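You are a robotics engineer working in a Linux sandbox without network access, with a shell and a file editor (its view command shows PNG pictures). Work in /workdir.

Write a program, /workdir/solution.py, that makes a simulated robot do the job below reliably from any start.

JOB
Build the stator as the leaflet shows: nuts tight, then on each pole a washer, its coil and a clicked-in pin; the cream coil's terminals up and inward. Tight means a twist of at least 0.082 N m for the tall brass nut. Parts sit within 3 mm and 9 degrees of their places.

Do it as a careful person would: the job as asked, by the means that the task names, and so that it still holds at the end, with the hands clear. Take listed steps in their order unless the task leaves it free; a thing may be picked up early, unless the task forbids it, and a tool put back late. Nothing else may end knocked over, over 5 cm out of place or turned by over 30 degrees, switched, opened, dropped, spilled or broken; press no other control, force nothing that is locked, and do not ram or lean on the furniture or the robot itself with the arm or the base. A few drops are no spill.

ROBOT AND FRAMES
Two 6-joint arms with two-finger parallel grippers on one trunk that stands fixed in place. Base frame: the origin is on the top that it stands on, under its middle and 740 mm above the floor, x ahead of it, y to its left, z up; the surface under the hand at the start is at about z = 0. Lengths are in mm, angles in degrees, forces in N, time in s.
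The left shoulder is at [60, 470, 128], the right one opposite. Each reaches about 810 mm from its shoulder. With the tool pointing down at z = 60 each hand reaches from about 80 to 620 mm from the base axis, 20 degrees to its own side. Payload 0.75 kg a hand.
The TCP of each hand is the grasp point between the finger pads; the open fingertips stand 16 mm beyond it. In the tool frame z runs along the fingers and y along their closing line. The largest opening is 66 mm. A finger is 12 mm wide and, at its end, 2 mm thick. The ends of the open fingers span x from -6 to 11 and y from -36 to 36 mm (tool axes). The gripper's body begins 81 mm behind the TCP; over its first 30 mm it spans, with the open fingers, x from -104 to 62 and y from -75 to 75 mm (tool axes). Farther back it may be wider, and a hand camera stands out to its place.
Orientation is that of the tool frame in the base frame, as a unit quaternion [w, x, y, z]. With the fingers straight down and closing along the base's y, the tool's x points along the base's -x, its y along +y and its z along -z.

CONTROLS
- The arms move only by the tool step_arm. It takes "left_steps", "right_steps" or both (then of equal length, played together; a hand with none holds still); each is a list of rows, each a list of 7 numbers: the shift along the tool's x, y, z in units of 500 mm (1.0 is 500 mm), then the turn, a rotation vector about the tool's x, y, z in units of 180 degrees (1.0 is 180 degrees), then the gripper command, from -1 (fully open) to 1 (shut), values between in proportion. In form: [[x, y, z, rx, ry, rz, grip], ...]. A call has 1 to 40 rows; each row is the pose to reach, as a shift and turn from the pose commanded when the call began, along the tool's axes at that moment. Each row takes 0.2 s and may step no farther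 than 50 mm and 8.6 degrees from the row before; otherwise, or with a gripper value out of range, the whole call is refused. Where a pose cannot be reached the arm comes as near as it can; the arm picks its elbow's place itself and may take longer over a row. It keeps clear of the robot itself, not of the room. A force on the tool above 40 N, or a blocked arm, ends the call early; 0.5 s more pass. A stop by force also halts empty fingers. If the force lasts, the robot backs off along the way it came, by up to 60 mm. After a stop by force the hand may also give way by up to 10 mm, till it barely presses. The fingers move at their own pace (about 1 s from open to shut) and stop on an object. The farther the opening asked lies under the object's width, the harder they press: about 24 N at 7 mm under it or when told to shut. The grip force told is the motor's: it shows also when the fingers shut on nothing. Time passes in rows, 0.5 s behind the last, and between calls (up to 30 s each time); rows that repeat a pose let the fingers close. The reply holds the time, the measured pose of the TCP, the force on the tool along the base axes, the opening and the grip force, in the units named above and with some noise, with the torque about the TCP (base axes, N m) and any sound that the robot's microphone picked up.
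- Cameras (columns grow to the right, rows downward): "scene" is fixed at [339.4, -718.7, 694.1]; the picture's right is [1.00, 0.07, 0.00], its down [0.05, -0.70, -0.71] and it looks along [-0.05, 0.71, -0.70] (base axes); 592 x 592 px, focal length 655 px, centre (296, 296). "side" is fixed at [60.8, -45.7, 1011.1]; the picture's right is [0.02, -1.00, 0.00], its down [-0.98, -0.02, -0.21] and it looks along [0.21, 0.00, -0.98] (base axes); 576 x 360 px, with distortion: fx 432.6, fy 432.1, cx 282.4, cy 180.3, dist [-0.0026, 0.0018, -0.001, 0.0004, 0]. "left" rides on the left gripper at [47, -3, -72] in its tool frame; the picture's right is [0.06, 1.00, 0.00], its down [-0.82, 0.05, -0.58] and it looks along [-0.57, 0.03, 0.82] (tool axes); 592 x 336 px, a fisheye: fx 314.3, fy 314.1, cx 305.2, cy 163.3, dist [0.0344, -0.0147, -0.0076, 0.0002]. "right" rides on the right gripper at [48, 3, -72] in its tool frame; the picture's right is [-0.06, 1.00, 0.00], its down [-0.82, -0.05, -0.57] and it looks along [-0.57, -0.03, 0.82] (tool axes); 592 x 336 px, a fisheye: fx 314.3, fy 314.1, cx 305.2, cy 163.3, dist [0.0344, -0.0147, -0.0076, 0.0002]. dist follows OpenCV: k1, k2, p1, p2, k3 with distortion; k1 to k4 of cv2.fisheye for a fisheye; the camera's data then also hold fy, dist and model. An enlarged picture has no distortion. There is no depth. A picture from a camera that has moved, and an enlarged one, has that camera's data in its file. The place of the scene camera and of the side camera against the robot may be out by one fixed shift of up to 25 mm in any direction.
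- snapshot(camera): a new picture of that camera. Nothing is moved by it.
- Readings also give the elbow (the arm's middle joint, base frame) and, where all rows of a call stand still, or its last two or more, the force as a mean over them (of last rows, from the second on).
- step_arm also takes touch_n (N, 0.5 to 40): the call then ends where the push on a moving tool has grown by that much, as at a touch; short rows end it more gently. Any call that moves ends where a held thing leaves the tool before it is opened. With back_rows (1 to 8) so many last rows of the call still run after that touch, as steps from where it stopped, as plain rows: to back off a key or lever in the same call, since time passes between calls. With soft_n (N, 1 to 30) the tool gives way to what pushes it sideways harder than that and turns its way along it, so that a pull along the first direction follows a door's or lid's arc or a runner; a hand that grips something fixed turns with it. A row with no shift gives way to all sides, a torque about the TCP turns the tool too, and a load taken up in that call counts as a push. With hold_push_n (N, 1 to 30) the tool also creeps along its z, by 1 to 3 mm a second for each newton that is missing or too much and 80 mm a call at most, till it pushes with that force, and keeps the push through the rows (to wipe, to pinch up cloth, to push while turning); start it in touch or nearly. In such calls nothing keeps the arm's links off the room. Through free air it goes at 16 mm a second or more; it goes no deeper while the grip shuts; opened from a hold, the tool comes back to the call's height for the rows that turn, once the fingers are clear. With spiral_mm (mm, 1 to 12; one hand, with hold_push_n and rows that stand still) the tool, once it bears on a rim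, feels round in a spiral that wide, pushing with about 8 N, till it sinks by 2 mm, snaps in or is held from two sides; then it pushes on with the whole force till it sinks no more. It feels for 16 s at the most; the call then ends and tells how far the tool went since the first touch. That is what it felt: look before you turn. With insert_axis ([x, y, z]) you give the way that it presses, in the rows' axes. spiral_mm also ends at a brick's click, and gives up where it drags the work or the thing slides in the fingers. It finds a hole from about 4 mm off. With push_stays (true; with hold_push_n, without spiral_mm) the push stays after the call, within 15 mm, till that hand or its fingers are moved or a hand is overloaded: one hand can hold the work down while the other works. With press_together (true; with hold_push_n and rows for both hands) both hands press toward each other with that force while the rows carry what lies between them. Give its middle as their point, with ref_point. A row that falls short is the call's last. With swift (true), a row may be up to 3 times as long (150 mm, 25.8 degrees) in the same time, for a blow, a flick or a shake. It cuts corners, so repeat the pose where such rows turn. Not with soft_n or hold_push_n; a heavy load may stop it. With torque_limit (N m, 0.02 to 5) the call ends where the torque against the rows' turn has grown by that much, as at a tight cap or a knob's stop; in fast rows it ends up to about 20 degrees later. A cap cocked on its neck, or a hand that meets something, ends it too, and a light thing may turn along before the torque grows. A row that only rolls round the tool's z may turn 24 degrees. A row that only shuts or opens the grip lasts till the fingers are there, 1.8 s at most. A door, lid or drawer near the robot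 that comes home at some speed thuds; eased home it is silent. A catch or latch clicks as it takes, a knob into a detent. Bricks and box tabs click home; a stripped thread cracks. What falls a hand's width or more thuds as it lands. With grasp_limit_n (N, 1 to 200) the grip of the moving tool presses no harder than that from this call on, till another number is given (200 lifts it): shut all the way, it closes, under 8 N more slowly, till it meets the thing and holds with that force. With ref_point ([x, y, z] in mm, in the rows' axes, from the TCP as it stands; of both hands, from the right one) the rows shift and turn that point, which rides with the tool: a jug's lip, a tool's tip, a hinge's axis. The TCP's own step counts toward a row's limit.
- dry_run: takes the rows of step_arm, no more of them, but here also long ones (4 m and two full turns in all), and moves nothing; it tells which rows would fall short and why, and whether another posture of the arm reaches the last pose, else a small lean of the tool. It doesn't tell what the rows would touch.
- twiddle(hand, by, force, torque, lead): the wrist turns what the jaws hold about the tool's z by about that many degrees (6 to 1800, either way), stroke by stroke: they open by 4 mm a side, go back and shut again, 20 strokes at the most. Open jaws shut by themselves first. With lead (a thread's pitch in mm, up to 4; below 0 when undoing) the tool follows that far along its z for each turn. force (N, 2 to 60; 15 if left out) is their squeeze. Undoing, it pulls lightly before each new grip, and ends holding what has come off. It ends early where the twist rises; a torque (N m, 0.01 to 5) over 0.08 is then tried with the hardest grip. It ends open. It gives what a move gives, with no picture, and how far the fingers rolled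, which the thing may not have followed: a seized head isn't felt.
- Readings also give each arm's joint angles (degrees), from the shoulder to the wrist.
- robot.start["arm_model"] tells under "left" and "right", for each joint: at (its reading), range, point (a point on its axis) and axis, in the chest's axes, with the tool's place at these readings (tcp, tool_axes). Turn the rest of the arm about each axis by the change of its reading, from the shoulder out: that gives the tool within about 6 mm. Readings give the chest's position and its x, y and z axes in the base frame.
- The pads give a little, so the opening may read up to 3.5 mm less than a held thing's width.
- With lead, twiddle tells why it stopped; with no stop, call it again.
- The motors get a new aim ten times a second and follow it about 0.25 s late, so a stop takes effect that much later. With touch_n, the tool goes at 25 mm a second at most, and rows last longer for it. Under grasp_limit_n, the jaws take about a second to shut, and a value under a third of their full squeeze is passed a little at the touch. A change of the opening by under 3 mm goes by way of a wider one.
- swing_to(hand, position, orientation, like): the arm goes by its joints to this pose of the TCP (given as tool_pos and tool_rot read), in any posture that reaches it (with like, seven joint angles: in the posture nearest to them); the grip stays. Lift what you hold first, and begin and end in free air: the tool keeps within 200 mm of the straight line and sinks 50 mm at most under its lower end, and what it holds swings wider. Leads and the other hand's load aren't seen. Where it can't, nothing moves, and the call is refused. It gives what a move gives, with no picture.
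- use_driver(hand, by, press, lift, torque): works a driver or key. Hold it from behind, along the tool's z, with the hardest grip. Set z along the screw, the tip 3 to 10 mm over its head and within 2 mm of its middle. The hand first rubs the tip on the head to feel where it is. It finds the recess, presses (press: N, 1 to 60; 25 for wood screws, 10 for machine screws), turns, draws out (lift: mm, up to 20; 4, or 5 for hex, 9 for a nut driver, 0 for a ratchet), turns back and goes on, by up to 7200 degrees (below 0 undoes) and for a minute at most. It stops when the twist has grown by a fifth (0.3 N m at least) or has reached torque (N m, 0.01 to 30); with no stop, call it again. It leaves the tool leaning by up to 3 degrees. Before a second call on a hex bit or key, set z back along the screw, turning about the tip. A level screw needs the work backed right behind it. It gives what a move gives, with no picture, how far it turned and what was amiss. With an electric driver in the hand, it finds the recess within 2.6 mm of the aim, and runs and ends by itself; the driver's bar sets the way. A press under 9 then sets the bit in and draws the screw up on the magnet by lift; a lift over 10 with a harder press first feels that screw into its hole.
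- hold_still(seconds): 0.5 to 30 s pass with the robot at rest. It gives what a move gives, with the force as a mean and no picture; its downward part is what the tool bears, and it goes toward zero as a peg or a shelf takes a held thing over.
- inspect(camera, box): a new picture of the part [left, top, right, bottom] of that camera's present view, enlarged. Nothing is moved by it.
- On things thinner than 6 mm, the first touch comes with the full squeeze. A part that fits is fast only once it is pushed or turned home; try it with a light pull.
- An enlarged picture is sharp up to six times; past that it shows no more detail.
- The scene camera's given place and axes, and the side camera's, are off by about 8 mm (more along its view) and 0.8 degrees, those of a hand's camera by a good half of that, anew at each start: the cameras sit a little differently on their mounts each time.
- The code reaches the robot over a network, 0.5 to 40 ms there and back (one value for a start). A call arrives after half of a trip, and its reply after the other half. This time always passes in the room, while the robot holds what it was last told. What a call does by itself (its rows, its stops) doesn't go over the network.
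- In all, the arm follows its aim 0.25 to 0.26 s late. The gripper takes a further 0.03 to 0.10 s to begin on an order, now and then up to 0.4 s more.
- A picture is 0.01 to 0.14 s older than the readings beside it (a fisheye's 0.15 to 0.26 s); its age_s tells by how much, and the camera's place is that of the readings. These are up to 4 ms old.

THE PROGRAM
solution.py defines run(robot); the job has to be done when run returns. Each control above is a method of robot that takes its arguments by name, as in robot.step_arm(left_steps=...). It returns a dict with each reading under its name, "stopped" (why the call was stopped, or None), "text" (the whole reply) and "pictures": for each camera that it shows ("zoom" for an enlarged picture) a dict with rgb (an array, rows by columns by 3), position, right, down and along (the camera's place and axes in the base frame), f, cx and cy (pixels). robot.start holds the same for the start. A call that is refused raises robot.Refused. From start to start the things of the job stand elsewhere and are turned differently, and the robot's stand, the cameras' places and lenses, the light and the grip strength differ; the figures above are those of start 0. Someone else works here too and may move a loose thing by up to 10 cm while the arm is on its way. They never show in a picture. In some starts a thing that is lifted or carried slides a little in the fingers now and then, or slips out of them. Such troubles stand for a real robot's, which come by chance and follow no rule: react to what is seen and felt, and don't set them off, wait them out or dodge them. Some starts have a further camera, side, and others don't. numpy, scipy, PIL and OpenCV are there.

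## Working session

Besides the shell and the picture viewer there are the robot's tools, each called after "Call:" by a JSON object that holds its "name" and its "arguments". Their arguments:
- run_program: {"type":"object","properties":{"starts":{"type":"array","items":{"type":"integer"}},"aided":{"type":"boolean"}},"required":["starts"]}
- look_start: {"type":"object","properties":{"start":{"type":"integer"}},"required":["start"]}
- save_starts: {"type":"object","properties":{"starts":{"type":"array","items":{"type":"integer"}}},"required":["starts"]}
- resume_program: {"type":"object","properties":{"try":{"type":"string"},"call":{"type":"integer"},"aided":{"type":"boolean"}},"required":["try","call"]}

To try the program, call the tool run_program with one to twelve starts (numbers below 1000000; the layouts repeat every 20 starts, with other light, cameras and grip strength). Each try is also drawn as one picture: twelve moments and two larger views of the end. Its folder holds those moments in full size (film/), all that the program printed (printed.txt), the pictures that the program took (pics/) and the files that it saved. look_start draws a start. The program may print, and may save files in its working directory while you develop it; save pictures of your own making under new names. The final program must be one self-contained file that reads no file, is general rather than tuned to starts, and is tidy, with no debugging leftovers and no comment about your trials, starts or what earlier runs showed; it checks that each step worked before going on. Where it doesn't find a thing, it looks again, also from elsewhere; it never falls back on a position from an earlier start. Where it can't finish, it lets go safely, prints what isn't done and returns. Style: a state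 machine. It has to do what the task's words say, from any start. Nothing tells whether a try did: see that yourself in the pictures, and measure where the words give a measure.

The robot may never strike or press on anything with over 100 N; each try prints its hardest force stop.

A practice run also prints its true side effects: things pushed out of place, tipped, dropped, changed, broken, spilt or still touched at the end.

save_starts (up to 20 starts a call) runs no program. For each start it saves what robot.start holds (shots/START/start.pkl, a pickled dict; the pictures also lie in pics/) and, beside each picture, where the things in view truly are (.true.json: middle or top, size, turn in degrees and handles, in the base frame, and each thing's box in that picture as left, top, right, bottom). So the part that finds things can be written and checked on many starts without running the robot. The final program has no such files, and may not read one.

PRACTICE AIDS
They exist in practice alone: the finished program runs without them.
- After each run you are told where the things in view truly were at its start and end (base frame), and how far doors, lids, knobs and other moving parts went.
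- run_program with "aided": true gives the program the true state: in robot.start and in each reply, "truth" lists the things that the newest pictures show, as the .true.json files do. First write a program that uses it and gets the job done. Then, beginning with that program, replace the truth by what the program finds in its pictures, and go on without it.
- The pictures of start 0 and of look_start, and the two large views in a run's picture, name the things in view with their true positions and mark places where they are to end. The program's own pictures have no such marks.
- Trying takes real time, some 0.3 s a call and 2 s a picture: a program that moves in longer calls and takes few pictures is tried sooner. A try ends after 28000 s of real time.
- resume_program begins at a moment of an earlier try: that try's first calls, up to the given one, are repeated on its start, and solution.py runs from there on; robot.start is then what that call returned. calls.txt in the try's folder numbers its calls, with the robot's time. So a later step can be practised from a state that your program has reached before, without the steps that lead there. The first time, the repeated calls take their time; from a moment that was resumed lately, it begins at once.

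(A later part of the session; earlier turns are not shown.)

```bash
cd /workdir; for s in 0 7; do head -33 runs/008_start$s/printed.txt | cut -c1-190; done
```

```text
cal right [ 65.  26.  43. -14. 104. -89.] True [346.54 -34.46   3.7 ] [0.41 0.4  0.5  0.31 0.34 0.3 ] 0.5
cal right [ 37.   9. 104.  40.  50. 161.] True [342.48 -41.87   0.96] [0.4  0.41 0.41 0.28 0.29 0.29] 0.4
cal right [ 84.  18.  96. -46.  68.  97.] True [338.15 -43.11   1.12] [0.41 0.39 0.38 0.27 0.26 0.26] 0.4
cal right [ 52.  47.  29.  10. 113.  82.] True [338.15 -43.58   1.18] [0.37 0.38 0.37 0.24 0.24 0.23] 0.3
cal right [ 33.   5. 115.  45.  46. -92.] True [338.   -43.86   0.99] [0.37 0.37 0.36 0.22 0.24 0.23] 0.3
cal left [ 61.  29.  57.  -4.  80. -89.] True [345.78 -49.03  -0.06] [0.4  0.4  0.43 0.3  0.3  0.29] 0.4
cal left [ 73.  13. 100. -32.  34. 153.] True [346.15 -49.34  -0.06] [0.41 0.39 0.41 0.28 0.28 0.27] 0.4
cal left [49. 15. 98. 39. 42. 54.] True [346.19 -49.38  -0.06] [0.39 0.37 0.38 0.24 0.26 0.25] 0.4
cal left [ 71.  48.  30. -14.  97.  97.] True [346.77 -49.78  -0.13] [0.39 0.41 0.38 0.24 0.24 0.24] 0.3
cal left [ 67.  15.  94. -15.  44.  14.] True [346.61 -49.71  -0.08] [0.36 0.36 0.34 0.24 0.23 0.23] 0.3
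[ -1.15  -0.28   0.45   2.68   0.48   4.44   6.47   2.98   4.38  -0.02  -0.24  -0.12   0.17  -0.03   0.08  -0.19  -0.     1.61   0.16   0.9   -4.16   0.65   0.19   0.09 346.61 -49.71  -0.08]
[-0.52 -0.27  0.85 -0.04 -0.25 -0.12] 11 False [ 0.74  0.36 -0.52 -0.11  0.04  0.08] [ 0.7   0.41 -0.83]
[ 1.12 -0.44 -0.84 -0.06  0.21  0.07] 11 False [ 1.88 -0.04 -1.04 -0.29  0.49  0.07] [ 1.54 -0.33 -2.  ]
[-0.82 -0.29 -0.36  0.02 -0.3  -0.06] 11 True [-0.14 -0.12  0.55 -0.01  0.02 -0.01] [-0.35 -0.39  0.18]
[-0.23 -2.05 -0.89  0.15 -0.18  0.09] 11 False [ 0.48 -1.26  1.25 -0.06 -0.09  0.25] [ 0.93 -1.22  1.46]
[-0.81  0.23 -0.62 -0.03 -0.11 -0.01] 10 True [ 0.31  0.39  0.25 -0.61  0.1  -0.29] [-0.19  0.45 -0.61]
[-0.95 -0.58  0.03 -0.01 -0.16 -0.18] 2 True [ 0.05 -0.12 -0.38 -0.11  0.17 -0.22] [-0.47 -0.32 -0.88]
[ 0.35  0.18  0.18  0.11 -0.03 -0.04] 1 True [ 0.3   0.22  0.1   0.11 -0.04 -0.05] [ 0.26  0.25 -0.17]
[ 0.69  0.2  -0.01 -0.05  0.02  0.09] 2 True [ 0.03  0.02 -0.32  0.03 -0.11  0.09] [-0.61 -0.01 -0.55]
[-1.24 -0.46 -1.52 -0.01 -0.24  0.12] 11 True [-0.23 -0.05 -0.17 -0.1   0.29  0.06] [-0.75 -0.12 -0.83]
[-0.26  0.75 -1.82 -0.1  -0.01  0.1 ] 10 True [ 0.02 -0.42  0.21  0.06 -0.01 -0.13] [-0.33 -0.74 -0.3 ]
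[ 1.42  0.61  0.74 -0.06  0.08 -0.06] 11 True [-0.3   0.29  0.41  0.07 -0.16 -0.11] [-1.05  0.1  -0.5 ]
[-0.2  -0.26  0.25  0.29 -0.02 -0.1 ] 1 True [-0.21 -0.31  0.17  0.29 -0.02 -0.1 ] [-0.41 -0.02 -0.41]
[-0.2   0.37 -0.26 -0.03 -0.2   0.01] 11 False [ 0.01  1.58  0.37 -0.12  0.15  0.23] [0.04 1.43 0.27]
[-1.88 -1.15 -0.34  0.03 -0.35  0.26] 11 True [-0.19 -0.24 -0.39 -0.19  0.69 -0.07] [-0.74 -0.47 -0.94]
in t325.6 #191 [-0.79 -0.06 14.89 -0.   -0.44 -0.04] F [ 0.3  0.  10. ] w 0.0 g 18.9 
1 1 [ 0.02  1.99  0.6  -0.03 -0.58  0.09] [-0.1  -8.47 -4.38 -0.16  0.57 -0.05] [-0.5 -1.2 17.3] 
1 2 [-0.03  3.05  0.5   0.09 -0.47  0.07] [  0.07 -10.61  -4.71  -0.07   1.32   0.  ] [-3.  -4.1 21.9] 
1 3 [ 0.    4.02  0.52 -0.01 -0.49  0.09] [  0.32 -12.91  -4.77  -0.05   2.3   -0.03] [-6.4 -8.4 26.8] 
1 4 [-0.    4.87  0.8   0.   -0.78  0.09] [  0.31 -13.58  -3.99   0.01   3.28  -0.01] [ -9.2 -12.5  28.6] 
1 0 [-0.    0.88  0.79  0.   -0.8   0.09] [-0.02 -3.7  -0.48 -0.    1.41  0.02] [-3.8 -5.6  8.1] 
0 1 [ 0.8   2.87  0.8   0.49 -0.77  0.09] [ -1.91 -12.25  -5.23  -0.92   1.77  -0.01] [-0.6 -7.4 25.5] 
0 2 [ 1.58  2.87  0.8   1.01 -0.76 -0.01] [ -4.12 -10.89  -5.24  -1.78   1.02  -0.  ] [ 4.7 -7.2 22.2] 
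cal right [ 65.  26.  43. -14. 104. -89.] True [ 296.99 -101.78   -0.24] [0.41 0.4  0.48 0.31 0.34 0.3 ] 0.5
cal right [ 33.  -4. 122.  48.  48. 157.] True [ 297.98 -102.74   -0.41] [0.4  0.41 0.42 0.28 0.29 0.29] 0.4
cal right [ 89.   9. 110. -42.  67. 109.] True [ 297.42 -103.87   -0.48] [0.43 0.4  0.38 0.28 0.26 0.26] 0.4
cal right [ 44.  43.  44.  24. 113. 110.] True [ 297.65 -103.63   -0.48] [0.38 0.38 0.37 0.24 0.24 0.23] 0.3
cal right [ 63. -17. 135. -26.  25. -65.] True [ 297.63 -103.73   -0.48] [0.36 0.36 0.36 0.23 0.22 0.23] 0.3
cal left [ 60.  42.  36.   7.  90. -89.] True [ 295.75 -102.5    -0.21] [0.4  0.4  0.42 0.29 0.3  0.29] 0.5
cal left [ 81.  21.  87. -33.  45. 156.] True [ 294.8  -101.85   -0.13] [0.41 0.39 0.41 0.27 0.28 0.28] 0.3
cal left [59. 16. 94. 33. 39. 65.] True [ 295.52 -102.31   -0.24] [0.4  0.37 0.37 0.24 0.26 0.25] 0.3
cal left [ 84.  48.  36. -28.  94.  47.] True [ 294.97 -101.92   -0.25] [0.38 0.39 0.37 0.24 0.23 0.24] 0.3
cal left [ 75.  15.  96. -31.  39. -59.] True [ 294.11 -101.31   -0.27] [0.37 0.39 0.35 0.24 0.23 0.23] 0.3
[   0.62   -0.28    0.43   -1.7     0.43   -0.33   -0.51    2.18   -6.78    0.71    0.06    0.04    1.04   -0.22    0.37   -1.44   -0.96    5.26    4.11   -3.35    2.9    -0.26    0.47    0.
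  294.11 -101.31   -0.27]
[-0.91  0.27  1.4  -0.05 -0.1  -0.02] 11 False [-1.63  0.13 -0.54 -0.35  0.06 -0.06] [-1.98 -0.04 -0.87]
[ 0.14 -0.05  1.53 -0.21  0.11 -0.01] 10 True [-0.03  0.03  0.08 -0.52  0.    0.1 ] [-0.43  0.1  -0.38]
[ 0.24  0.35 -0.12 -0.11  0.01  0.03] 1 False [-0.09  0.78 -0.13 -0.24 -0.1   0.06] [-0.39  0.76 -0.55]
[-0.85 -0.63 -0.97  0.27 -0.16  0.06] 11 False [-1.   -0.7  -0.46  0.15 -0.08  0.32] [-0.91 -0.61 -0.65]
[-0.14 -0.42  0.65 -0.05 -0.05 -0.1 ] 11 False [-0.52 -0.57 -0.31  0.1  -0.15  0.08] [-1.3  -0.24 -0.65]
[-1.44  0.17 -0.38 -0.13 -0.28 -0.08] 11 False [-0.39  1.84 -0.95  0.08  0.21  0.12] [-0.69  1.88 -1.05]
[-0.04  0.47  1.33  0.    0.13 -0.04] 11 True [ 0.56  0.01 -0.07  0.11  0.21 -0.27] [ 0.52 -0.17 -0.36]
[-0.83 -1.12 -0.75  0.09 -0.35  0.22] 11 False [-0.07 -1.69  0.19 -0.05  0.08  0.22] [-0.54 -1.66 -0.24]
[-0.72 -0.86  1.39  0.17 -0.04 -0.07] 11 False [ 1.72 -0.97 -0.23 -0.22  0.66  0.04] [ 0.99 -0.82 -0.78]
[-0.39 -0.66  1.78 -0.23  0.19 -0.03] 11 False [-0.25 -0.53  0.47 -0.4   0.32 -0.14] [-0.74 -0.32  0.13]
[ 0.43  0.7   1.48 -0.22  0.03 -0.1 ] 11 False [ 0.99  0.25  1.71  0.15  0.23 -0.49] [1.04 0.32 1.49]
[ 0.04 -0.38  0.1   0.06  0.02  0.04] 1 False [-0.49 -0.77 -0.06  0.14 -0.06  0.03] [-0.75 -0.76 -0.39]
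[-0.61 -1.24  1.3  -0.1   0.03 -0.03] 11 False [ 0.97 -1.42  0.84 -0.93  0.25  0.08] [ 0.08 -1.85  0.06]
[-1.68 -0.32 -0.92 -0.02 -0.36  0.3 ] 11 False [-0.76  0.36  2.24 -0.4   0.39  0.52] [-1.07  0.37  1.75]
in t358.4 #214 [-0.23 -1.28 14.55  0.15 -0.39  0.17] F [-2.7 -5.5 11.3] w 0.0 g 16.4 
1 1 [ 0.13  2.2   0.48  0.13 -0.71 -0.06] [-0.09 -8.54 -3.49  0.07  1.62  0.03] [-3.2 -5.3 21.1] 
1 2 [ 0.17  3.25  0.39  0.04 -0.6  -0.04] [  0.45 -12.07  -5.47   0.27   1.86   0.02] [-4.6 -5.3 29.4] 
1 3 [ 0.12  4.2   0.45  0.14 -0.64 -0.14] [  0.16 -12.53  -4.02   0.13   2.9   -0.02] [ -7.5 -11.2  30.7] 
1 4 [0. 0. 0. 0. 0. 0.] [ 0.56 -1.25 -1.17  0.3  -0.19  0.03] [-0.3  2.   2.9] stopped in row 4 (right hand): the force on the tool passed its limit at 40 N (the readings are from after the 
1 0 [ 0.17  1.21  0.49 -0.19 -0.6   0.16] [ 0.62 -4.92 -1.79  0.28  1.01 -0.05] [-3.5 -3.1 12. ] 
0 1 [ 0.88  3.08  0.67  0.44 -0.82  0.05] [-1.63 -8.87 -3.23 -0.64  1.73  0.04] [-1.4 -8.9 21.4] 
```

```bash
cd /workdir; ls; wc -l src/* dev/*.py; cat src/a_geom.py src/b_shape.py
```

```text
dev
pics
runs
shots
solution.py
src
start0
    75 src/a_geom.py
   127 src/b_shape.py
   217 src/c_view.py
    84 src/d_link.py
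   117 src/e_parts.py
   168 src/f_arm.py
   167 src/g_room.py
    77 src/h_sight.py
    24 dev/an_fric.py
    31 dev/exp2.py
    37 dev/exp_base.py
    31 dev/exp_cal.py
   121 dev/exp_fric.py
   122 dev/exp_geo.py
    28 dev/exp_settle.py
    40 dev/harness.py
    46 dev/kin0.py
    62 dev/lib.py
    75 dev/models0.py
    15 dev/mont.py
    18 dev/t1.py
     8 dev/t10.py
     7 dev/t11.py
    21 dev/t12.py
    22 dev/t13.py
    16 dev/t14.py
    11 dev/t15.py
    14 dev/t2.py
    39 dev/t3.py
    17 dev/t4.py
    21 dev/t5.py
    38 dev/t6.py
     8 dev/t7.py
    21 dev/t8.py
    22 dev/t9.py
  1947 total
import cv2
import numpy as np
from scipy.spatial.transform import Rotation

cv2.setNumThreads(1)

# ---------------------------------------------------------------------------------------------
# Frames: 4 x 4 matrices in mm. Small moves are 6-vectors: shift in mm, then turn in degrees.
# ---------------------------------------------------------------------------------------------

RAD = np.pi / 180
EYE = np.eye(4)
UP = np.array([0.0, 0.0, 1.0])


def frame(rot=None, pos=(0, 0, 0)):
    out = np.eye(4)
    if rot is not None:
        out[:3, :3] = rot
    out[:3, 3] = pos
    return out


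def shift(x=0.0, y=0.0, z=0.0):
    return frame(None, (x, y, z))


def turn(x=0.0, y=0.0, z=0.0):
    return frame(cv2.Rodrigues(np.array([x, y, z], float) * RAD)[0])


def nudge(d):
    return shift(*d[:3]) @ turn(*d[3:])


def inv(pose):
    return frame(pose[:3, :3].T, -pose[:3, :3].T @ pose[:3, 3])


def gap(a, b):
    """The small move d, in a's axes, with a @ nudge(d) == b."""
    d = inv(a) @ b
    return np.r_[d[:3, 3], Rotation.from_matrix(d[:3, :3]).as_rotvec() / RAD]


def carry(pose, points):
    return np.asarray(points, float) @ pose[:3, :3].T + pose[:3, 3]


def norm(v):
    return np.linalg.norm(v, axis=-1)


def unit(v):
    return v / np.maximum(norm(v), 1e-9)[..., None]


def heading(v):
    return np.arctan2(v[1], v[0]) / RAD


def wrap(angle, period=360.0):
    return (angle + period / 2) % period - period / 2


def spread(shifts, turns, about=EYE):
    """Covariance of a small move whose independent parts are given in the frame `about`."""
    rot, pos = about[:3, :3], about[:3, 3]
    m = np.zeros((6, 6))
    m[:3, :3] = m[3:, 3:] = rot
    m[:3, 3:] = np.cross(pos, rot.T).T * RAD
    m = m * np.r_[np.broadcast_to(shifts, 3), np.broadcast_to(turns, 3)]
    return m @ m.T


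# ---------------------------------------------------------------------------------------------
# Shapes: stacks of outlines, kept as sampled edges (to fit) and as solids (to hide and avoid).
# ---------------------------------------------------------------------------------------------

def circle(radius, x=0.0, y=0.0, n=32):
    a = np.arange(n) * 2 * np.pi / n
    return np.c_[x + radius * np.cos(a), y + radius * np.sin(a)]


def oblong(hx, hy, radius=0.0, n=5):
    corners = np.array([[1, 1], [-1, 1], [-1, -1], [1, -1]])
    if not radius:
        return corners * np.array([hx, hy], float)
    a = (np.arange(4)[:, None] + np.linspace(0, 1, n + 1)) * np.pi / 2
    arcs = radius * np.stack([np.cos(a), np.sin(a)], -1)
    return ((corners * [hx - radius, hy - radius])[:, None] + arcs).reshape(-1, 2)


def spun(outline, angle):
    return outline @ turn(z=angle)[:2, :2].T


class Solid:
    """An extruded outline with holes; it tells how deep points lie in it."""

    def __init__(self, outline, holes, low, high, pose):
        self.back, self.low, self.high = inv(pose), low, high
        self.cell = max(0.15, np.ptp(outline, axis=0).max() / 400)
        self.corner = outline.min(0) - 1
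        self.far = outline.max(0) + 1
        mask = np.zeros(np.ceil((self.far - self.corner) / self.cell + 1).astype(int)[::-1], np.uint8)
        for loop, value in [(outline, 1)] + [(hole, 0) for hole in holes]:
            points = np.round((loop - self.corner) / self.cell * 16).astype(np.int32)
            cv2.fillPoly(mask, [points], value, shift=4)
        self.depth = cv2.distanceTransform(mask, cv2.DIST_L2, 3) * self.cell

    def hides(self, eye, points, margin=0.4):
        eye, points = carry(self.back, eye), carry(self.back, points)
        ray = eye - points
        ray[np.abs(ray) < 1e-9] = 1e-9
        a = (np.r_[self.corner, self.low + margin / 2] - points) / ray
        b = (np.r_[self.far, self.high - margin / 2] - points) / ray
        enter, leave = np.maximum(np.minimum(a, b).max(1), 0), np.minimum(np.maximum(a, b).min(1), 1)
        hit = np.flatnonzero(enter < leave)
        along = enter[hit, None] + (leave - enter)[hit, None] * np.linspace(0, 1, 20)
        cells = ((points[hit, None, :2] + along[..., None] * ray[hit, None, :2] - self.corner) / self.cell + 0.5)
        cells = cells.astype(int)
        hidden = np.zeros(len(points), bool)
        hidden[hit] = self.depth[cells[..., 1], cells[..., 0]].max(1, initial=0) > margin + self.cell
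        return hidden


class Shape:
    """Edge samples: place, tangent, the two faces' normals, crease or not, and dark side if any."""

    def __init__(self, spacing):
        self.spacing, self.solids = spacing, []
        self.samples = np.zeros((0, 14))

    def edge(self, a, b, left, right, crease, tone=0):
        """Straight edges from a to b; tone 1 means that the left, seen from outside, is darker."""
        a, b, left, right = (np.atleast_2d(np.asarray(v, float)) for v in (a, b, left, right))
        flags = np.c_[np.broadcast_to(crease, len(a)), np.broadcast_to(tone, len(a))]
        reach = np.cumsum(norm(b - a)) / self.spacing
        count = np.diff(np.r_[0, np.floor(reach + 0.537)]).astype(int)
        which = np.repeat(np.arange(len(a)), count)
        part = (np.arange(len(which)) - np.repeat(np.cumsum(count) - count, count) + 0.5) / count[which]
        rows = np.c_[a, unit(b - a), left, right, flags][which]
        rows[:, :3] += (b - a)[which] * part[:, None]
        self.samples = np.vstack([self.samples, rows])

    def loft(self, outline, levels, pose=EYE, creases=None, hole=False, tone=0, sides=True):
        """Walls through levels of (z, inset). creases: per level 1 sharp, 0 rounded, None unused."""
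        outline = outline[::-1] if hole else outline
        step = unit(np.roll(outline, -1, 0) - outline)
        out = np.c_[step[:, 1], -step[:, 0]]
        before = np.roll(out, 1, 0)
        bend = (out * before).sum(1)
        mitre = (out + before) / (1 + bend)[:, None]
        rings = [carry(pose, np.c_[outline - inset * mitre, np.full(len(outline), z)]) for z, inset in levels]
        along = np.c_[step, np.zeros(len(step))] @ pose[:3, :3].T
        cap = np.tile(pose[:3, 2], (len(outline), 1))
        faces = [-cap] + [unit(np.cross(along, b - a)) for a, b in zip(rings, rings[1:])] + [cap]
        for k, ring in enumerate(rings):
            crease = 1 if creases is None else creases[k]
            if crease is not None:
                mine = tone if k == len(rings) - 1 else tone * (k == 0) * -1
                self.edge(ring, np.roll(ring, -1, 0), faces[k + 1], faces[k], crease, -mine if hole else mine)
            if sides and k and norm(ring[0] - rings[k - 1][0]) > 2.07 * self.spacing:
                self.edge(rings[k - 1], ring, np.roll(faces[k], 1, 0), faces[k], bend < np.cos(40 * RAD))

    def mark(self, outline, z, tone, pose=EYE):
        """A flat outline on a face that looks along z; tone 1 if it is darker inside, -1 if lighter."""
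        ring = carry(pose, np.c_[outline, np.full(len(outline), z)])
        cap = np.tile(pose[:3, 2], (len(ring), 1))
        self.edge(ring, np.roll(ring, -1, 0), cap, cap, 1, tone)

    def solid(self, outline, low, high, pose=EYE, holes=()):
        self.solids.append(Solid(outline, holes, low, high, pose))

    def add(self, other, pose=EYE):
        rows = other.samples.copy()
        rows[:, :3] = carry(pose, rows[:, :3])
        for k in (3, 6, 9):
            rows[:, k:k + 3] = rows[:, k:k + 3] @ pose[:3, :3].T
        self.samples = np.vstack([self.samples, rows])
        for solid in other.solids:
            solid = copy.copy(solid)
            solid.back = solid.back @ inv(pose)
            self.solids.append(solid)
        return self

    def hides(self, eye, points, margin=0.4):
        hidden = np.zeros(len(points), bool)
        for solid in self.solids:
            hidden |= solid.hides(eye, points, margin)
        return hidden

    def seen_from(self, eye):
        rows = self.samples
        ray = unit(eye - rows[:, :3])
        left, right = (ray * rows[:, 6:9]).sum(1), (ray * rows[:, 9:12]).sum(1)
        outline = (left > 0) != (right > 0)
        rows = rows[outline | ((rows[:, 12] > 0) & (left > 0))]
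        return rows[~self.hides(eye, rows[:, :3])]
```

```bash
cd /workdir; cat src/c_view.py src/d_link.py
```

```text
# ---------------------------------------------------------------------------------------------
# Pictures, and fitting a shape's edges to one.
# ---------------------------------------------------------------------------------------------

BINS = 16


class View:
    """One picture with its lens. Points and poses are given in the camera's own frame."""

    def __init__(self, picture):
        self.rgb = np.ascontiguousarray(picture["rgb"])
        self.size = np.array(self.rgb.shape[1::-1])
        self.f = np.array([picture["f"], picture.get("fy", picture["f"])])
        self.centre = np.array([picture["cx"], picture["cy"]]) - 0.5
        self.fisheye = np.array(picture["dist"], float) if picture.get("model") == "fisheye" else None
        axes = np.array([picture["right"], picture["down"], picture["along"]]).T
        self.pose = frame(Rotation.from_matrix(axes).as_matrix(), picture["position"])
        self.free = np.ones(self.rgb.shape[:2], bool)
        self.slopes, self.maps = {}, {}

    def project(self, points):
        points = np.asarray(points, float)
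        flat = points[..., :2] / np.maximum(points[..., 2:], 1e-3)
        if self.fisheye is not None:
            radius = np.maximum(norm(flat), 1e-9)
            angle = np.arctan(radius)
            flat = flat * (angle * np.polyval(np.r_[self.fisheye[::-1], 1], angle ** 2) / radius)[..., None]
        return self.centre + self.f * flat

    def rays(self, pixels):
        flat = (np.asarray(pixels, float) - self.centre) / self.f
        if self.fisheye is not None:
            angle = radius = np.maximum(norm(flat), 1e-9)
            for _ in range(5):
                angle = radius / np.polyval(np.r_[self.fisheye[::-1], 1], angle ** 2)
            flat = flat * (np.tan(np.minimum(angle, 1.5)) / radius)[..., None]
        return unit(np.concatenate([flat, np.ones(flat.shape[:-1] + (1,))], -1))

    def shows(self, pixels, border=3):
        inside = ((pixels >= border) & (pixels <= self.size - 1 - border)).all(-1)
        cells = np.clip(np.round(pixels), 0, self.size - 1).astype(int)
        return inside & self.free[cells[..., 1], cells[..., 0]]

    def slope(self, level):
        """Slopes of brightness and of two hues, in a picture halved `level` times."""
        if level not in self.slopes:
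            r, g, b = np.sqrt(self.rgb.astype(np.float32) + 8).transpose(2, 0, 1)
            image = cv2.merge([(r + g + b) / 3, r - g, (r + g) / 2 - b])
            for _ in range(level):
                image = cv2.pyrDown(image)
            image = cv2.GaussianBlur(image, (0, 0), 0.6 if level else 1.0)
            self.slopes[level] = [cv2.Sobel(image, cv2.CV_32F, 1 - k, k, scale=0.125) for k in (0, 1)]
        return self.slopes[level]

    def edge_maps(self, level):
        """For each direction: how much each pixel looks like an edge that gets lighter that way,
        and after those, how much like an edge across that direction of any kind."""
        if level not in self.maps:
            gx, gy = self.slope(level)
            xx, xy, yy = (gx * gx).sum(2), (gx * gy).sum(2), (gy * gy).sum(2)
            power = xx + yy
            around = cv2.GaussianBlur(power, (0, 0), 2.5)
            strength = power / (power + around + 0.08 ** 2)
            angle = 0.5 * np.arctan2(2 * xy, xx - yy)
            signed, plain = [], []
            for k in range(BINS):
                way = 2 * np.pi * k / BINS
                if k < BINS // 2:
                    plain.append(strength * np.cos(angle - way) ** 12)
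                lighter = gx[..., 0] * np.cos(way) + gy[..., 0] * np.sin(way) > 0
                signed.append(plain[k % (BINS // 2)] * lighter * 1.3)
            maps = np.array([cv2.GaussianBlur(m.astype(np.float32), (0, 0), 0.8) for m in signed + plain])
            maps[:, ~self.free[::2 ** level, ::2 ** level]] = 0.1
            self.maps[level] = np.pad(maps, ((0, 0), (1, 1), (1, 1)), constant_values=0.1)
        return self.maps[level]


class Outline:
    """The samples of a shape that a view shows at a pose, with their places in the picture."""

    def __init__(self, view, shape, pose, blockers=(), most=700, border=3):
        rows = shape.seen_from(inv(pose)[:3, 3])
        points = carry(pose, rows[:, :3])
        pixels = view.project(points)
        keep = points[:, 2] > 20
        keep &= view.shows(pixels, border) if border > 0 else (np.abs(pixels - view.size / 2) < view.size / 2 - border).all(1)
        rows, points = rows[keep], points[keep]
        for other, place in blockers:
            keep = ~other.hides(inv(place)[:3, 3], carry(inv(place), points))
            rows, points = rows[keep], points[keep]
        length = norm(np.cross(rows[:, 3:6] @ pose[:3, :3].T, unit(points)))
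        rows = rows[length > 0.25]
        if len(rows) > most:
            rows = rows[np.linspace(0, len(rows) - 1, most).astype(int)]
        self.view, self.rows, self.tone = view, rows, rows[:, 13]
        self.move(pose)

    def move(self, pose):
        """Pixels, normals (towards the lighter side, if known) and their change with a small move."""
        view, rows, rot = self.view, self.rows, pose[:3, :3]
        points = carry(pose, rows[:, :3])
        self.pixels = view.project(points)
        lens = np.stack([view.project(points + 0.01 * e) - self.pixels for e in np.eye(3)], -1) @ rot / 0.01
        along = unit(np.einsum("nij,nj->ni", lens, rows[:, 3:6]))
        self.normals = np.c_[-along[:, 1], along[:, 0]] * np.where(self.tone < 0, -1, 1)[:, None]
        self.change = np.concatenate([lens, np.cross(rows[:, None, :3], lens) * RAD], -1)

    def score(self, level, offsets):
        """Mean edge evidence for each set of pixel offsets (sets x samples x 2)."""
        maps = self.view.edge_maps(level)
        bins = np.round(np.arctan2(self.normals[:, 1], self.normals[:, 0]) * BINS / (2 * np.pi)).astype(int)
        bins = np.where(self.tone != 0, bins % BINS, BINS + bins % (BINS // 2))
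        cells = ((self.pixels.astype(np.float32) + offsets) * np.float32(0.5 ** level) + np.float32(1.5))
        cells = cells.astype(np.int32)
        _, rows, columns = maps.shape
        index = (bins * rows + np.clip(cells[..., 1], 0, rows - 1)) * columns + np.clip(cells[..., 0], 0, columns - 1)
        return maps.ravel()[index].mean(-1)

    def nearest_edges(self, reach):
        """Distance along each normal to the likeliest edge nearby, and how clear that edge is."""
        steps = np.arange(-reach - 1, reach + 1.1, 0.5)
        along = np.c_[self.normals[:, 1], -self.normals[:, 0]]
        gx, gy = self.view.slope(0)
        sx = sy = 0
        for side in (-1.5, 0, 1.5):
            at = ((self.pixels + side * along)[:, None] + steps[:, None] * self.normals[:, None]).astype(np.float32)
            sx = sx + cv2.remap(gx, at, None, cv2.INTER_LINEAR) / 3
            sy = sy + cv2.remap(gy, at, None, cv2.INTER_LINEAR) / 3
        nx, ny = self.normals.T[:, :, None, None]
        across, skew = sx * nx + sy * ny, norm(sx * ny - sy * nx)
        height = norm(across)
        middle = height[:, 1:-1]
        clear = np.maximum(middle - 1.5 * skew[:, 1:-1], 0)
        clear *= (middle >= height[:, :-2]) & (middle > height[:, 2:])
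        clear *= (self.tone == 0)[:, None] | (across[:, 1:-1, 0] > 0)
        clear = clear ** 2 / (clear ** 2 + 0.07 ** 2 + (0.3 * height.max(1, keepdims=True)) ** 2)
        best = (clear / (1 + (2 * steps[1:-1] / reach) ** 2)).argmax(1)
        rows = np.arange(len(best))
        a, b, c = (height[rows, best + k] for k in range(3))
        peak = np.clip(0.25 * (a - c) / np.minimum(a - 2 * b + c, -1e-9), -0.25, 0.25)
        return steps[best + 1] + peak, clear[rows, best]


class Fit:
    """A shape's pose in the camera frame. quality: the share of its edges that were found there."""

    def __init__(self, pose, quality=0.0, count=0, info=None):
        self.pose, self.quality, self.count = pose, quality, count
        self.info = np.zeros((6, 6)) if info is None else info


def search(view, shape, pose, cov, blockers=(), tries=500):
    """Random search, from coarse to fine, for the pose within cov that lies best on edges."""
    rng = np.random.default_rng(0)
    root = np.linalg.cholesky(cov + 1e-8 * np.eye(6))
    mean, width = np.zeros(6), np.eye(6)
    line = Outline(view, shape, pose, blockers, most=220)
    if len(line.rows) < 12:
        return pose
    extent = norm(np.ptp(line.pixels, axis=0))
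    for _ in range(14):
        line.move(pose @ nudge(root @ mean))
        steps = rng.standard_normal((tries, 6)) @ width.T
        steps[0] = 0
        offsets = (steps @ (line.change @ root).reshape(-1, 6).T).astype(np.float32).reshape(tries, -1, 2)
        wander = np.sqrt((offsets[:40] ** 2).mean())
        level = int(np.clip(np.log2(min(wander / 2, extent / 35)), 0, 3))
        score = line.score(level, offsets) - 0.002 * ((mean + steps) ** 2).sum(1)
        best = steps[np.argsort(-score)[:tries // 25]]
        weight = np.linspace(2, 0, len(best)) ** 2
        centre = weight @ best / weight.sum()
        mean = mean + centre
        width = np.linalg.cholesky(0.75 * np.cov((best - centre).T) + 0.2 * width @ width.T + 1e-9 * np.eye(6))
        if wander < 1.0:
            break
    return pose @ nudge(root @ mean)


def refine(view, shape, pose, cov, blockers=(), prior=None):
    """Robust least squares on the distances to nearby edges, held towards the prior pose by cov."""
    prior = pose if prior is None else prior
    stiff = np.linalg.inv(cov + 1e-8 * np.eye(6))
    for k, reach in enumerate((5, 4, 3, 2, 2, 2)):
        if k in (0, 3):
            line = Outline(view, shape, pose, blockers)
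        if len(line.rows) < 12:
            return Fit(pose)
        line.move(pose)
        miss, clear = line.nearest_edges(reach)
        slope = np.einsum("ni,nij->nj", line.normals, line.change)
        step = np.zeros(6)
        for _ in range(3):
            weight = clear / (1 + ((miss - slope @ step) / (0.4 * reach)) ** 2) ** 2
            info = slope.T * weight @ slope * 0.5
            step = np.linalg.solve(info + stiff, 0.5 * slope.T @ (weight * miss) + stiff @ gap(pose, prior))
        pose = pose @ nudge(step)
    found = np.minimum(2.5 * clear, 1) * (np.abs(miss - slope @ step) < 1.2)
    return Fit(pose, float(found.mean()), len(found), info)


def slide(view, shape, pose, reach, blockers=()):
    """The best sideways shift of a pose within reach (mm), by trying all; also its score."""
    line = Outline(view, shape, pose, blockers, most=200)
    if len(line.rows) < 12:
        return pose, 0.0
    distance = norm(carry(pose, line.rows[:, :3].mean(0)))
    span = reach * view.f[0] / distance
    level = int(np.clip(np.log2(min(span / 10, norm(np.ptp(line.pixels, axis=0)) / 35)), 0, 3))
    steps = np.arange(-span, span + 1, max(2 ** level, span / 25), dtype=np.float32)
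    offsets = np.stack(np.meshgrid(steps, steps), -1).reshape(-1, 1, 2)
    score = line.score(level, offsets)
    middle = line.pixels.mean(0)
    before, after = view.rays([middle, middle + offsets[score.argmax(), 0]])
    return turn(*np.cross(before, after) / RAD) @ pose, float(score.max())


# ---------------------------------------------------------------------------------------------
# An arm's links. Joint values are 6-vectors in degrees; all functions also take stacks of them.
# ---------------------------------------------------------------------------------------------

JOINTS = [0, 1, 3, 4, 5, 6]


def hinge(axis, angles):
    c, s = np.cos(angles * RAD), np.sin(angles * RAD)
    i, j = (axis + 1) % 3, (axis + 2) % 3
    out = np.zeros(np.shape(angles) + (3, 3))
    out[..., axis, axis] = 1
    out[..., i, i], out[..., i, j], out[..., j, i], out[..., j, j] = c, -s, s, c
    return out


class Links:
    """Waist, shoulder, elbow and a wrist whose three axes meet; the left arm mirrors the right."""

    def __init__(self, start, side):
        model = start["arm_model"][side]
        points = np.array(model["point"])[JOINTS]
        upper = points[2] - points[1]
        self.sign = np.sign(model["axis"][0][2])
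        self.limits = np.array(model["range"])[JOINTS]
        self.shoulder = points[1] + start["chest position"]
        self.upper, self.fore, self.hand = norm(upper), norm(points[4] - points[2]), norm(model["tcp"] - points[4])
        self.crook = wrap(np.arctan2(upper @ np.cross(model["axis"][1], UP), upper[2]) / RAD - model["at"][1])

    def chain(self, q):
        """The joints' axes and places, and the tool's pose."""
        q = np.moveaxis(np.asarray(q, float), -1, 0)
        waist = hinge(2, self.sign * q[0])
        fore = waist @ hinge(1, q[1] + q[2])
        bent = fore @ hinge(2, self.sign * q[3]) @ hinge(1, q[4])
        elbow = self.shoulder + self.upper * (waist @ hinge(1, q[1] + self.crook))[..., 2]
        wrist = elbow + self.fore * fore[..., 2]
        pose = np.zeros(q.shape[1:] + (4, 4))
        pose[..., :3, :3] = bent @ hinge(2, self.sign * q[5])
        pose[..., :3, 3] = wrist + self.hand * bent[..., 2]
        pose[..., 3, 3] = 1
        axes = [self.sign * waist[..., 2], waist[..., 1], waist[..., 1],
                self.sign * fore[..., 2], bent[..., 1], self.sign * bent[..., 2]]
        places = [self.shoulder + 0 * elbow] * 2 + [elbow] + [wrist] * 3
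        return np.stack(axes, -2), np.stack(places, -2), pose

    def tool(self, q):
        return self.chain(q)[2]

    def jacobian(self, q):
        """The tool's shift and turn, along the base's axes, for a degree of each joint."""
        axes, places, pose = self.chain(q)
        return np.vstack([np.cross(axes, pose[:3, 3] - places).T * RAD, axes.T])

    def solve(self, pose):
        """Joint values for a pose, elbow up, and by how many mm it lies within the arm's stretch."""
        reach = pose[..., :3, 3] - self.hand * pose[..., :3, 2] - self.shoulder
        waist, span = np.arctan2(reach[..., 1], reach[..., 0]) / RAD, norm(reach)
        bend = np.arccos(np.clip((span ** 2 - self.upper ** 2 - self.fore ** 2) / (2 * self.upper * self.fore), -1, 1))
        lift = np.arctan2(norm(reach[..., :2]), reach[..., 2])
        lift = (lift - np.arctan2(self.fore * np.sin(bend), self.upper + self.fore * np.cos(bend))) / RAD
        rest = hinge(1, -lift - bend / RAD) @ hinge(2, -waist) @ pose[..., :3, :3]
        q = [self.sign * waist, lift - self.crook, bend / RAD + self.crook,
             self.sign * np.arctan2(rest[..., 1, 2], rest[..., 0, 2]) / RAD,
             np.arccos(np.clip(rest[..., 2, 2], -1, 1)) / RAD,
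             self.sign * np.arctan2(rest[..., 2, 1], -rest[..., 2, 0]) / RAD]
        return np.stack(q, -1), self.upper + self.fore - span

    def slack(self, q):
        """Degrees from the nearest joint limit."""
        return np.minimum(q - self.limits[:, 0], self.limits[:, 1] - q).min(-1)

    def read(self, reply, side):
        """The joint readings, sharpened by the tool's pose, which is told more finely."""
        q = np.array(reply[side + "_joint angles"])[JOINTS]
        rot = Rotation.from_quat(np.roll(reply[side + "_tool_rot"], -1))
        pose = self.tool(q)
        miss = np.r_[reply[side + "_tool_pos"] - pose[:3, 3],
                     (rot * Rotation.from_matrix(pose[:3, :3].T)).as_rotvec() / RAD]
        weight = np.repeat([10.0, 20.0], 3)
        slope = self.jacobian(q) * weight[:, None]
        return q + np.linalg.solve(slope.T @ slope + np.eye(6) / 0.03 ** 2, slope.T @ (miss * weight))
```

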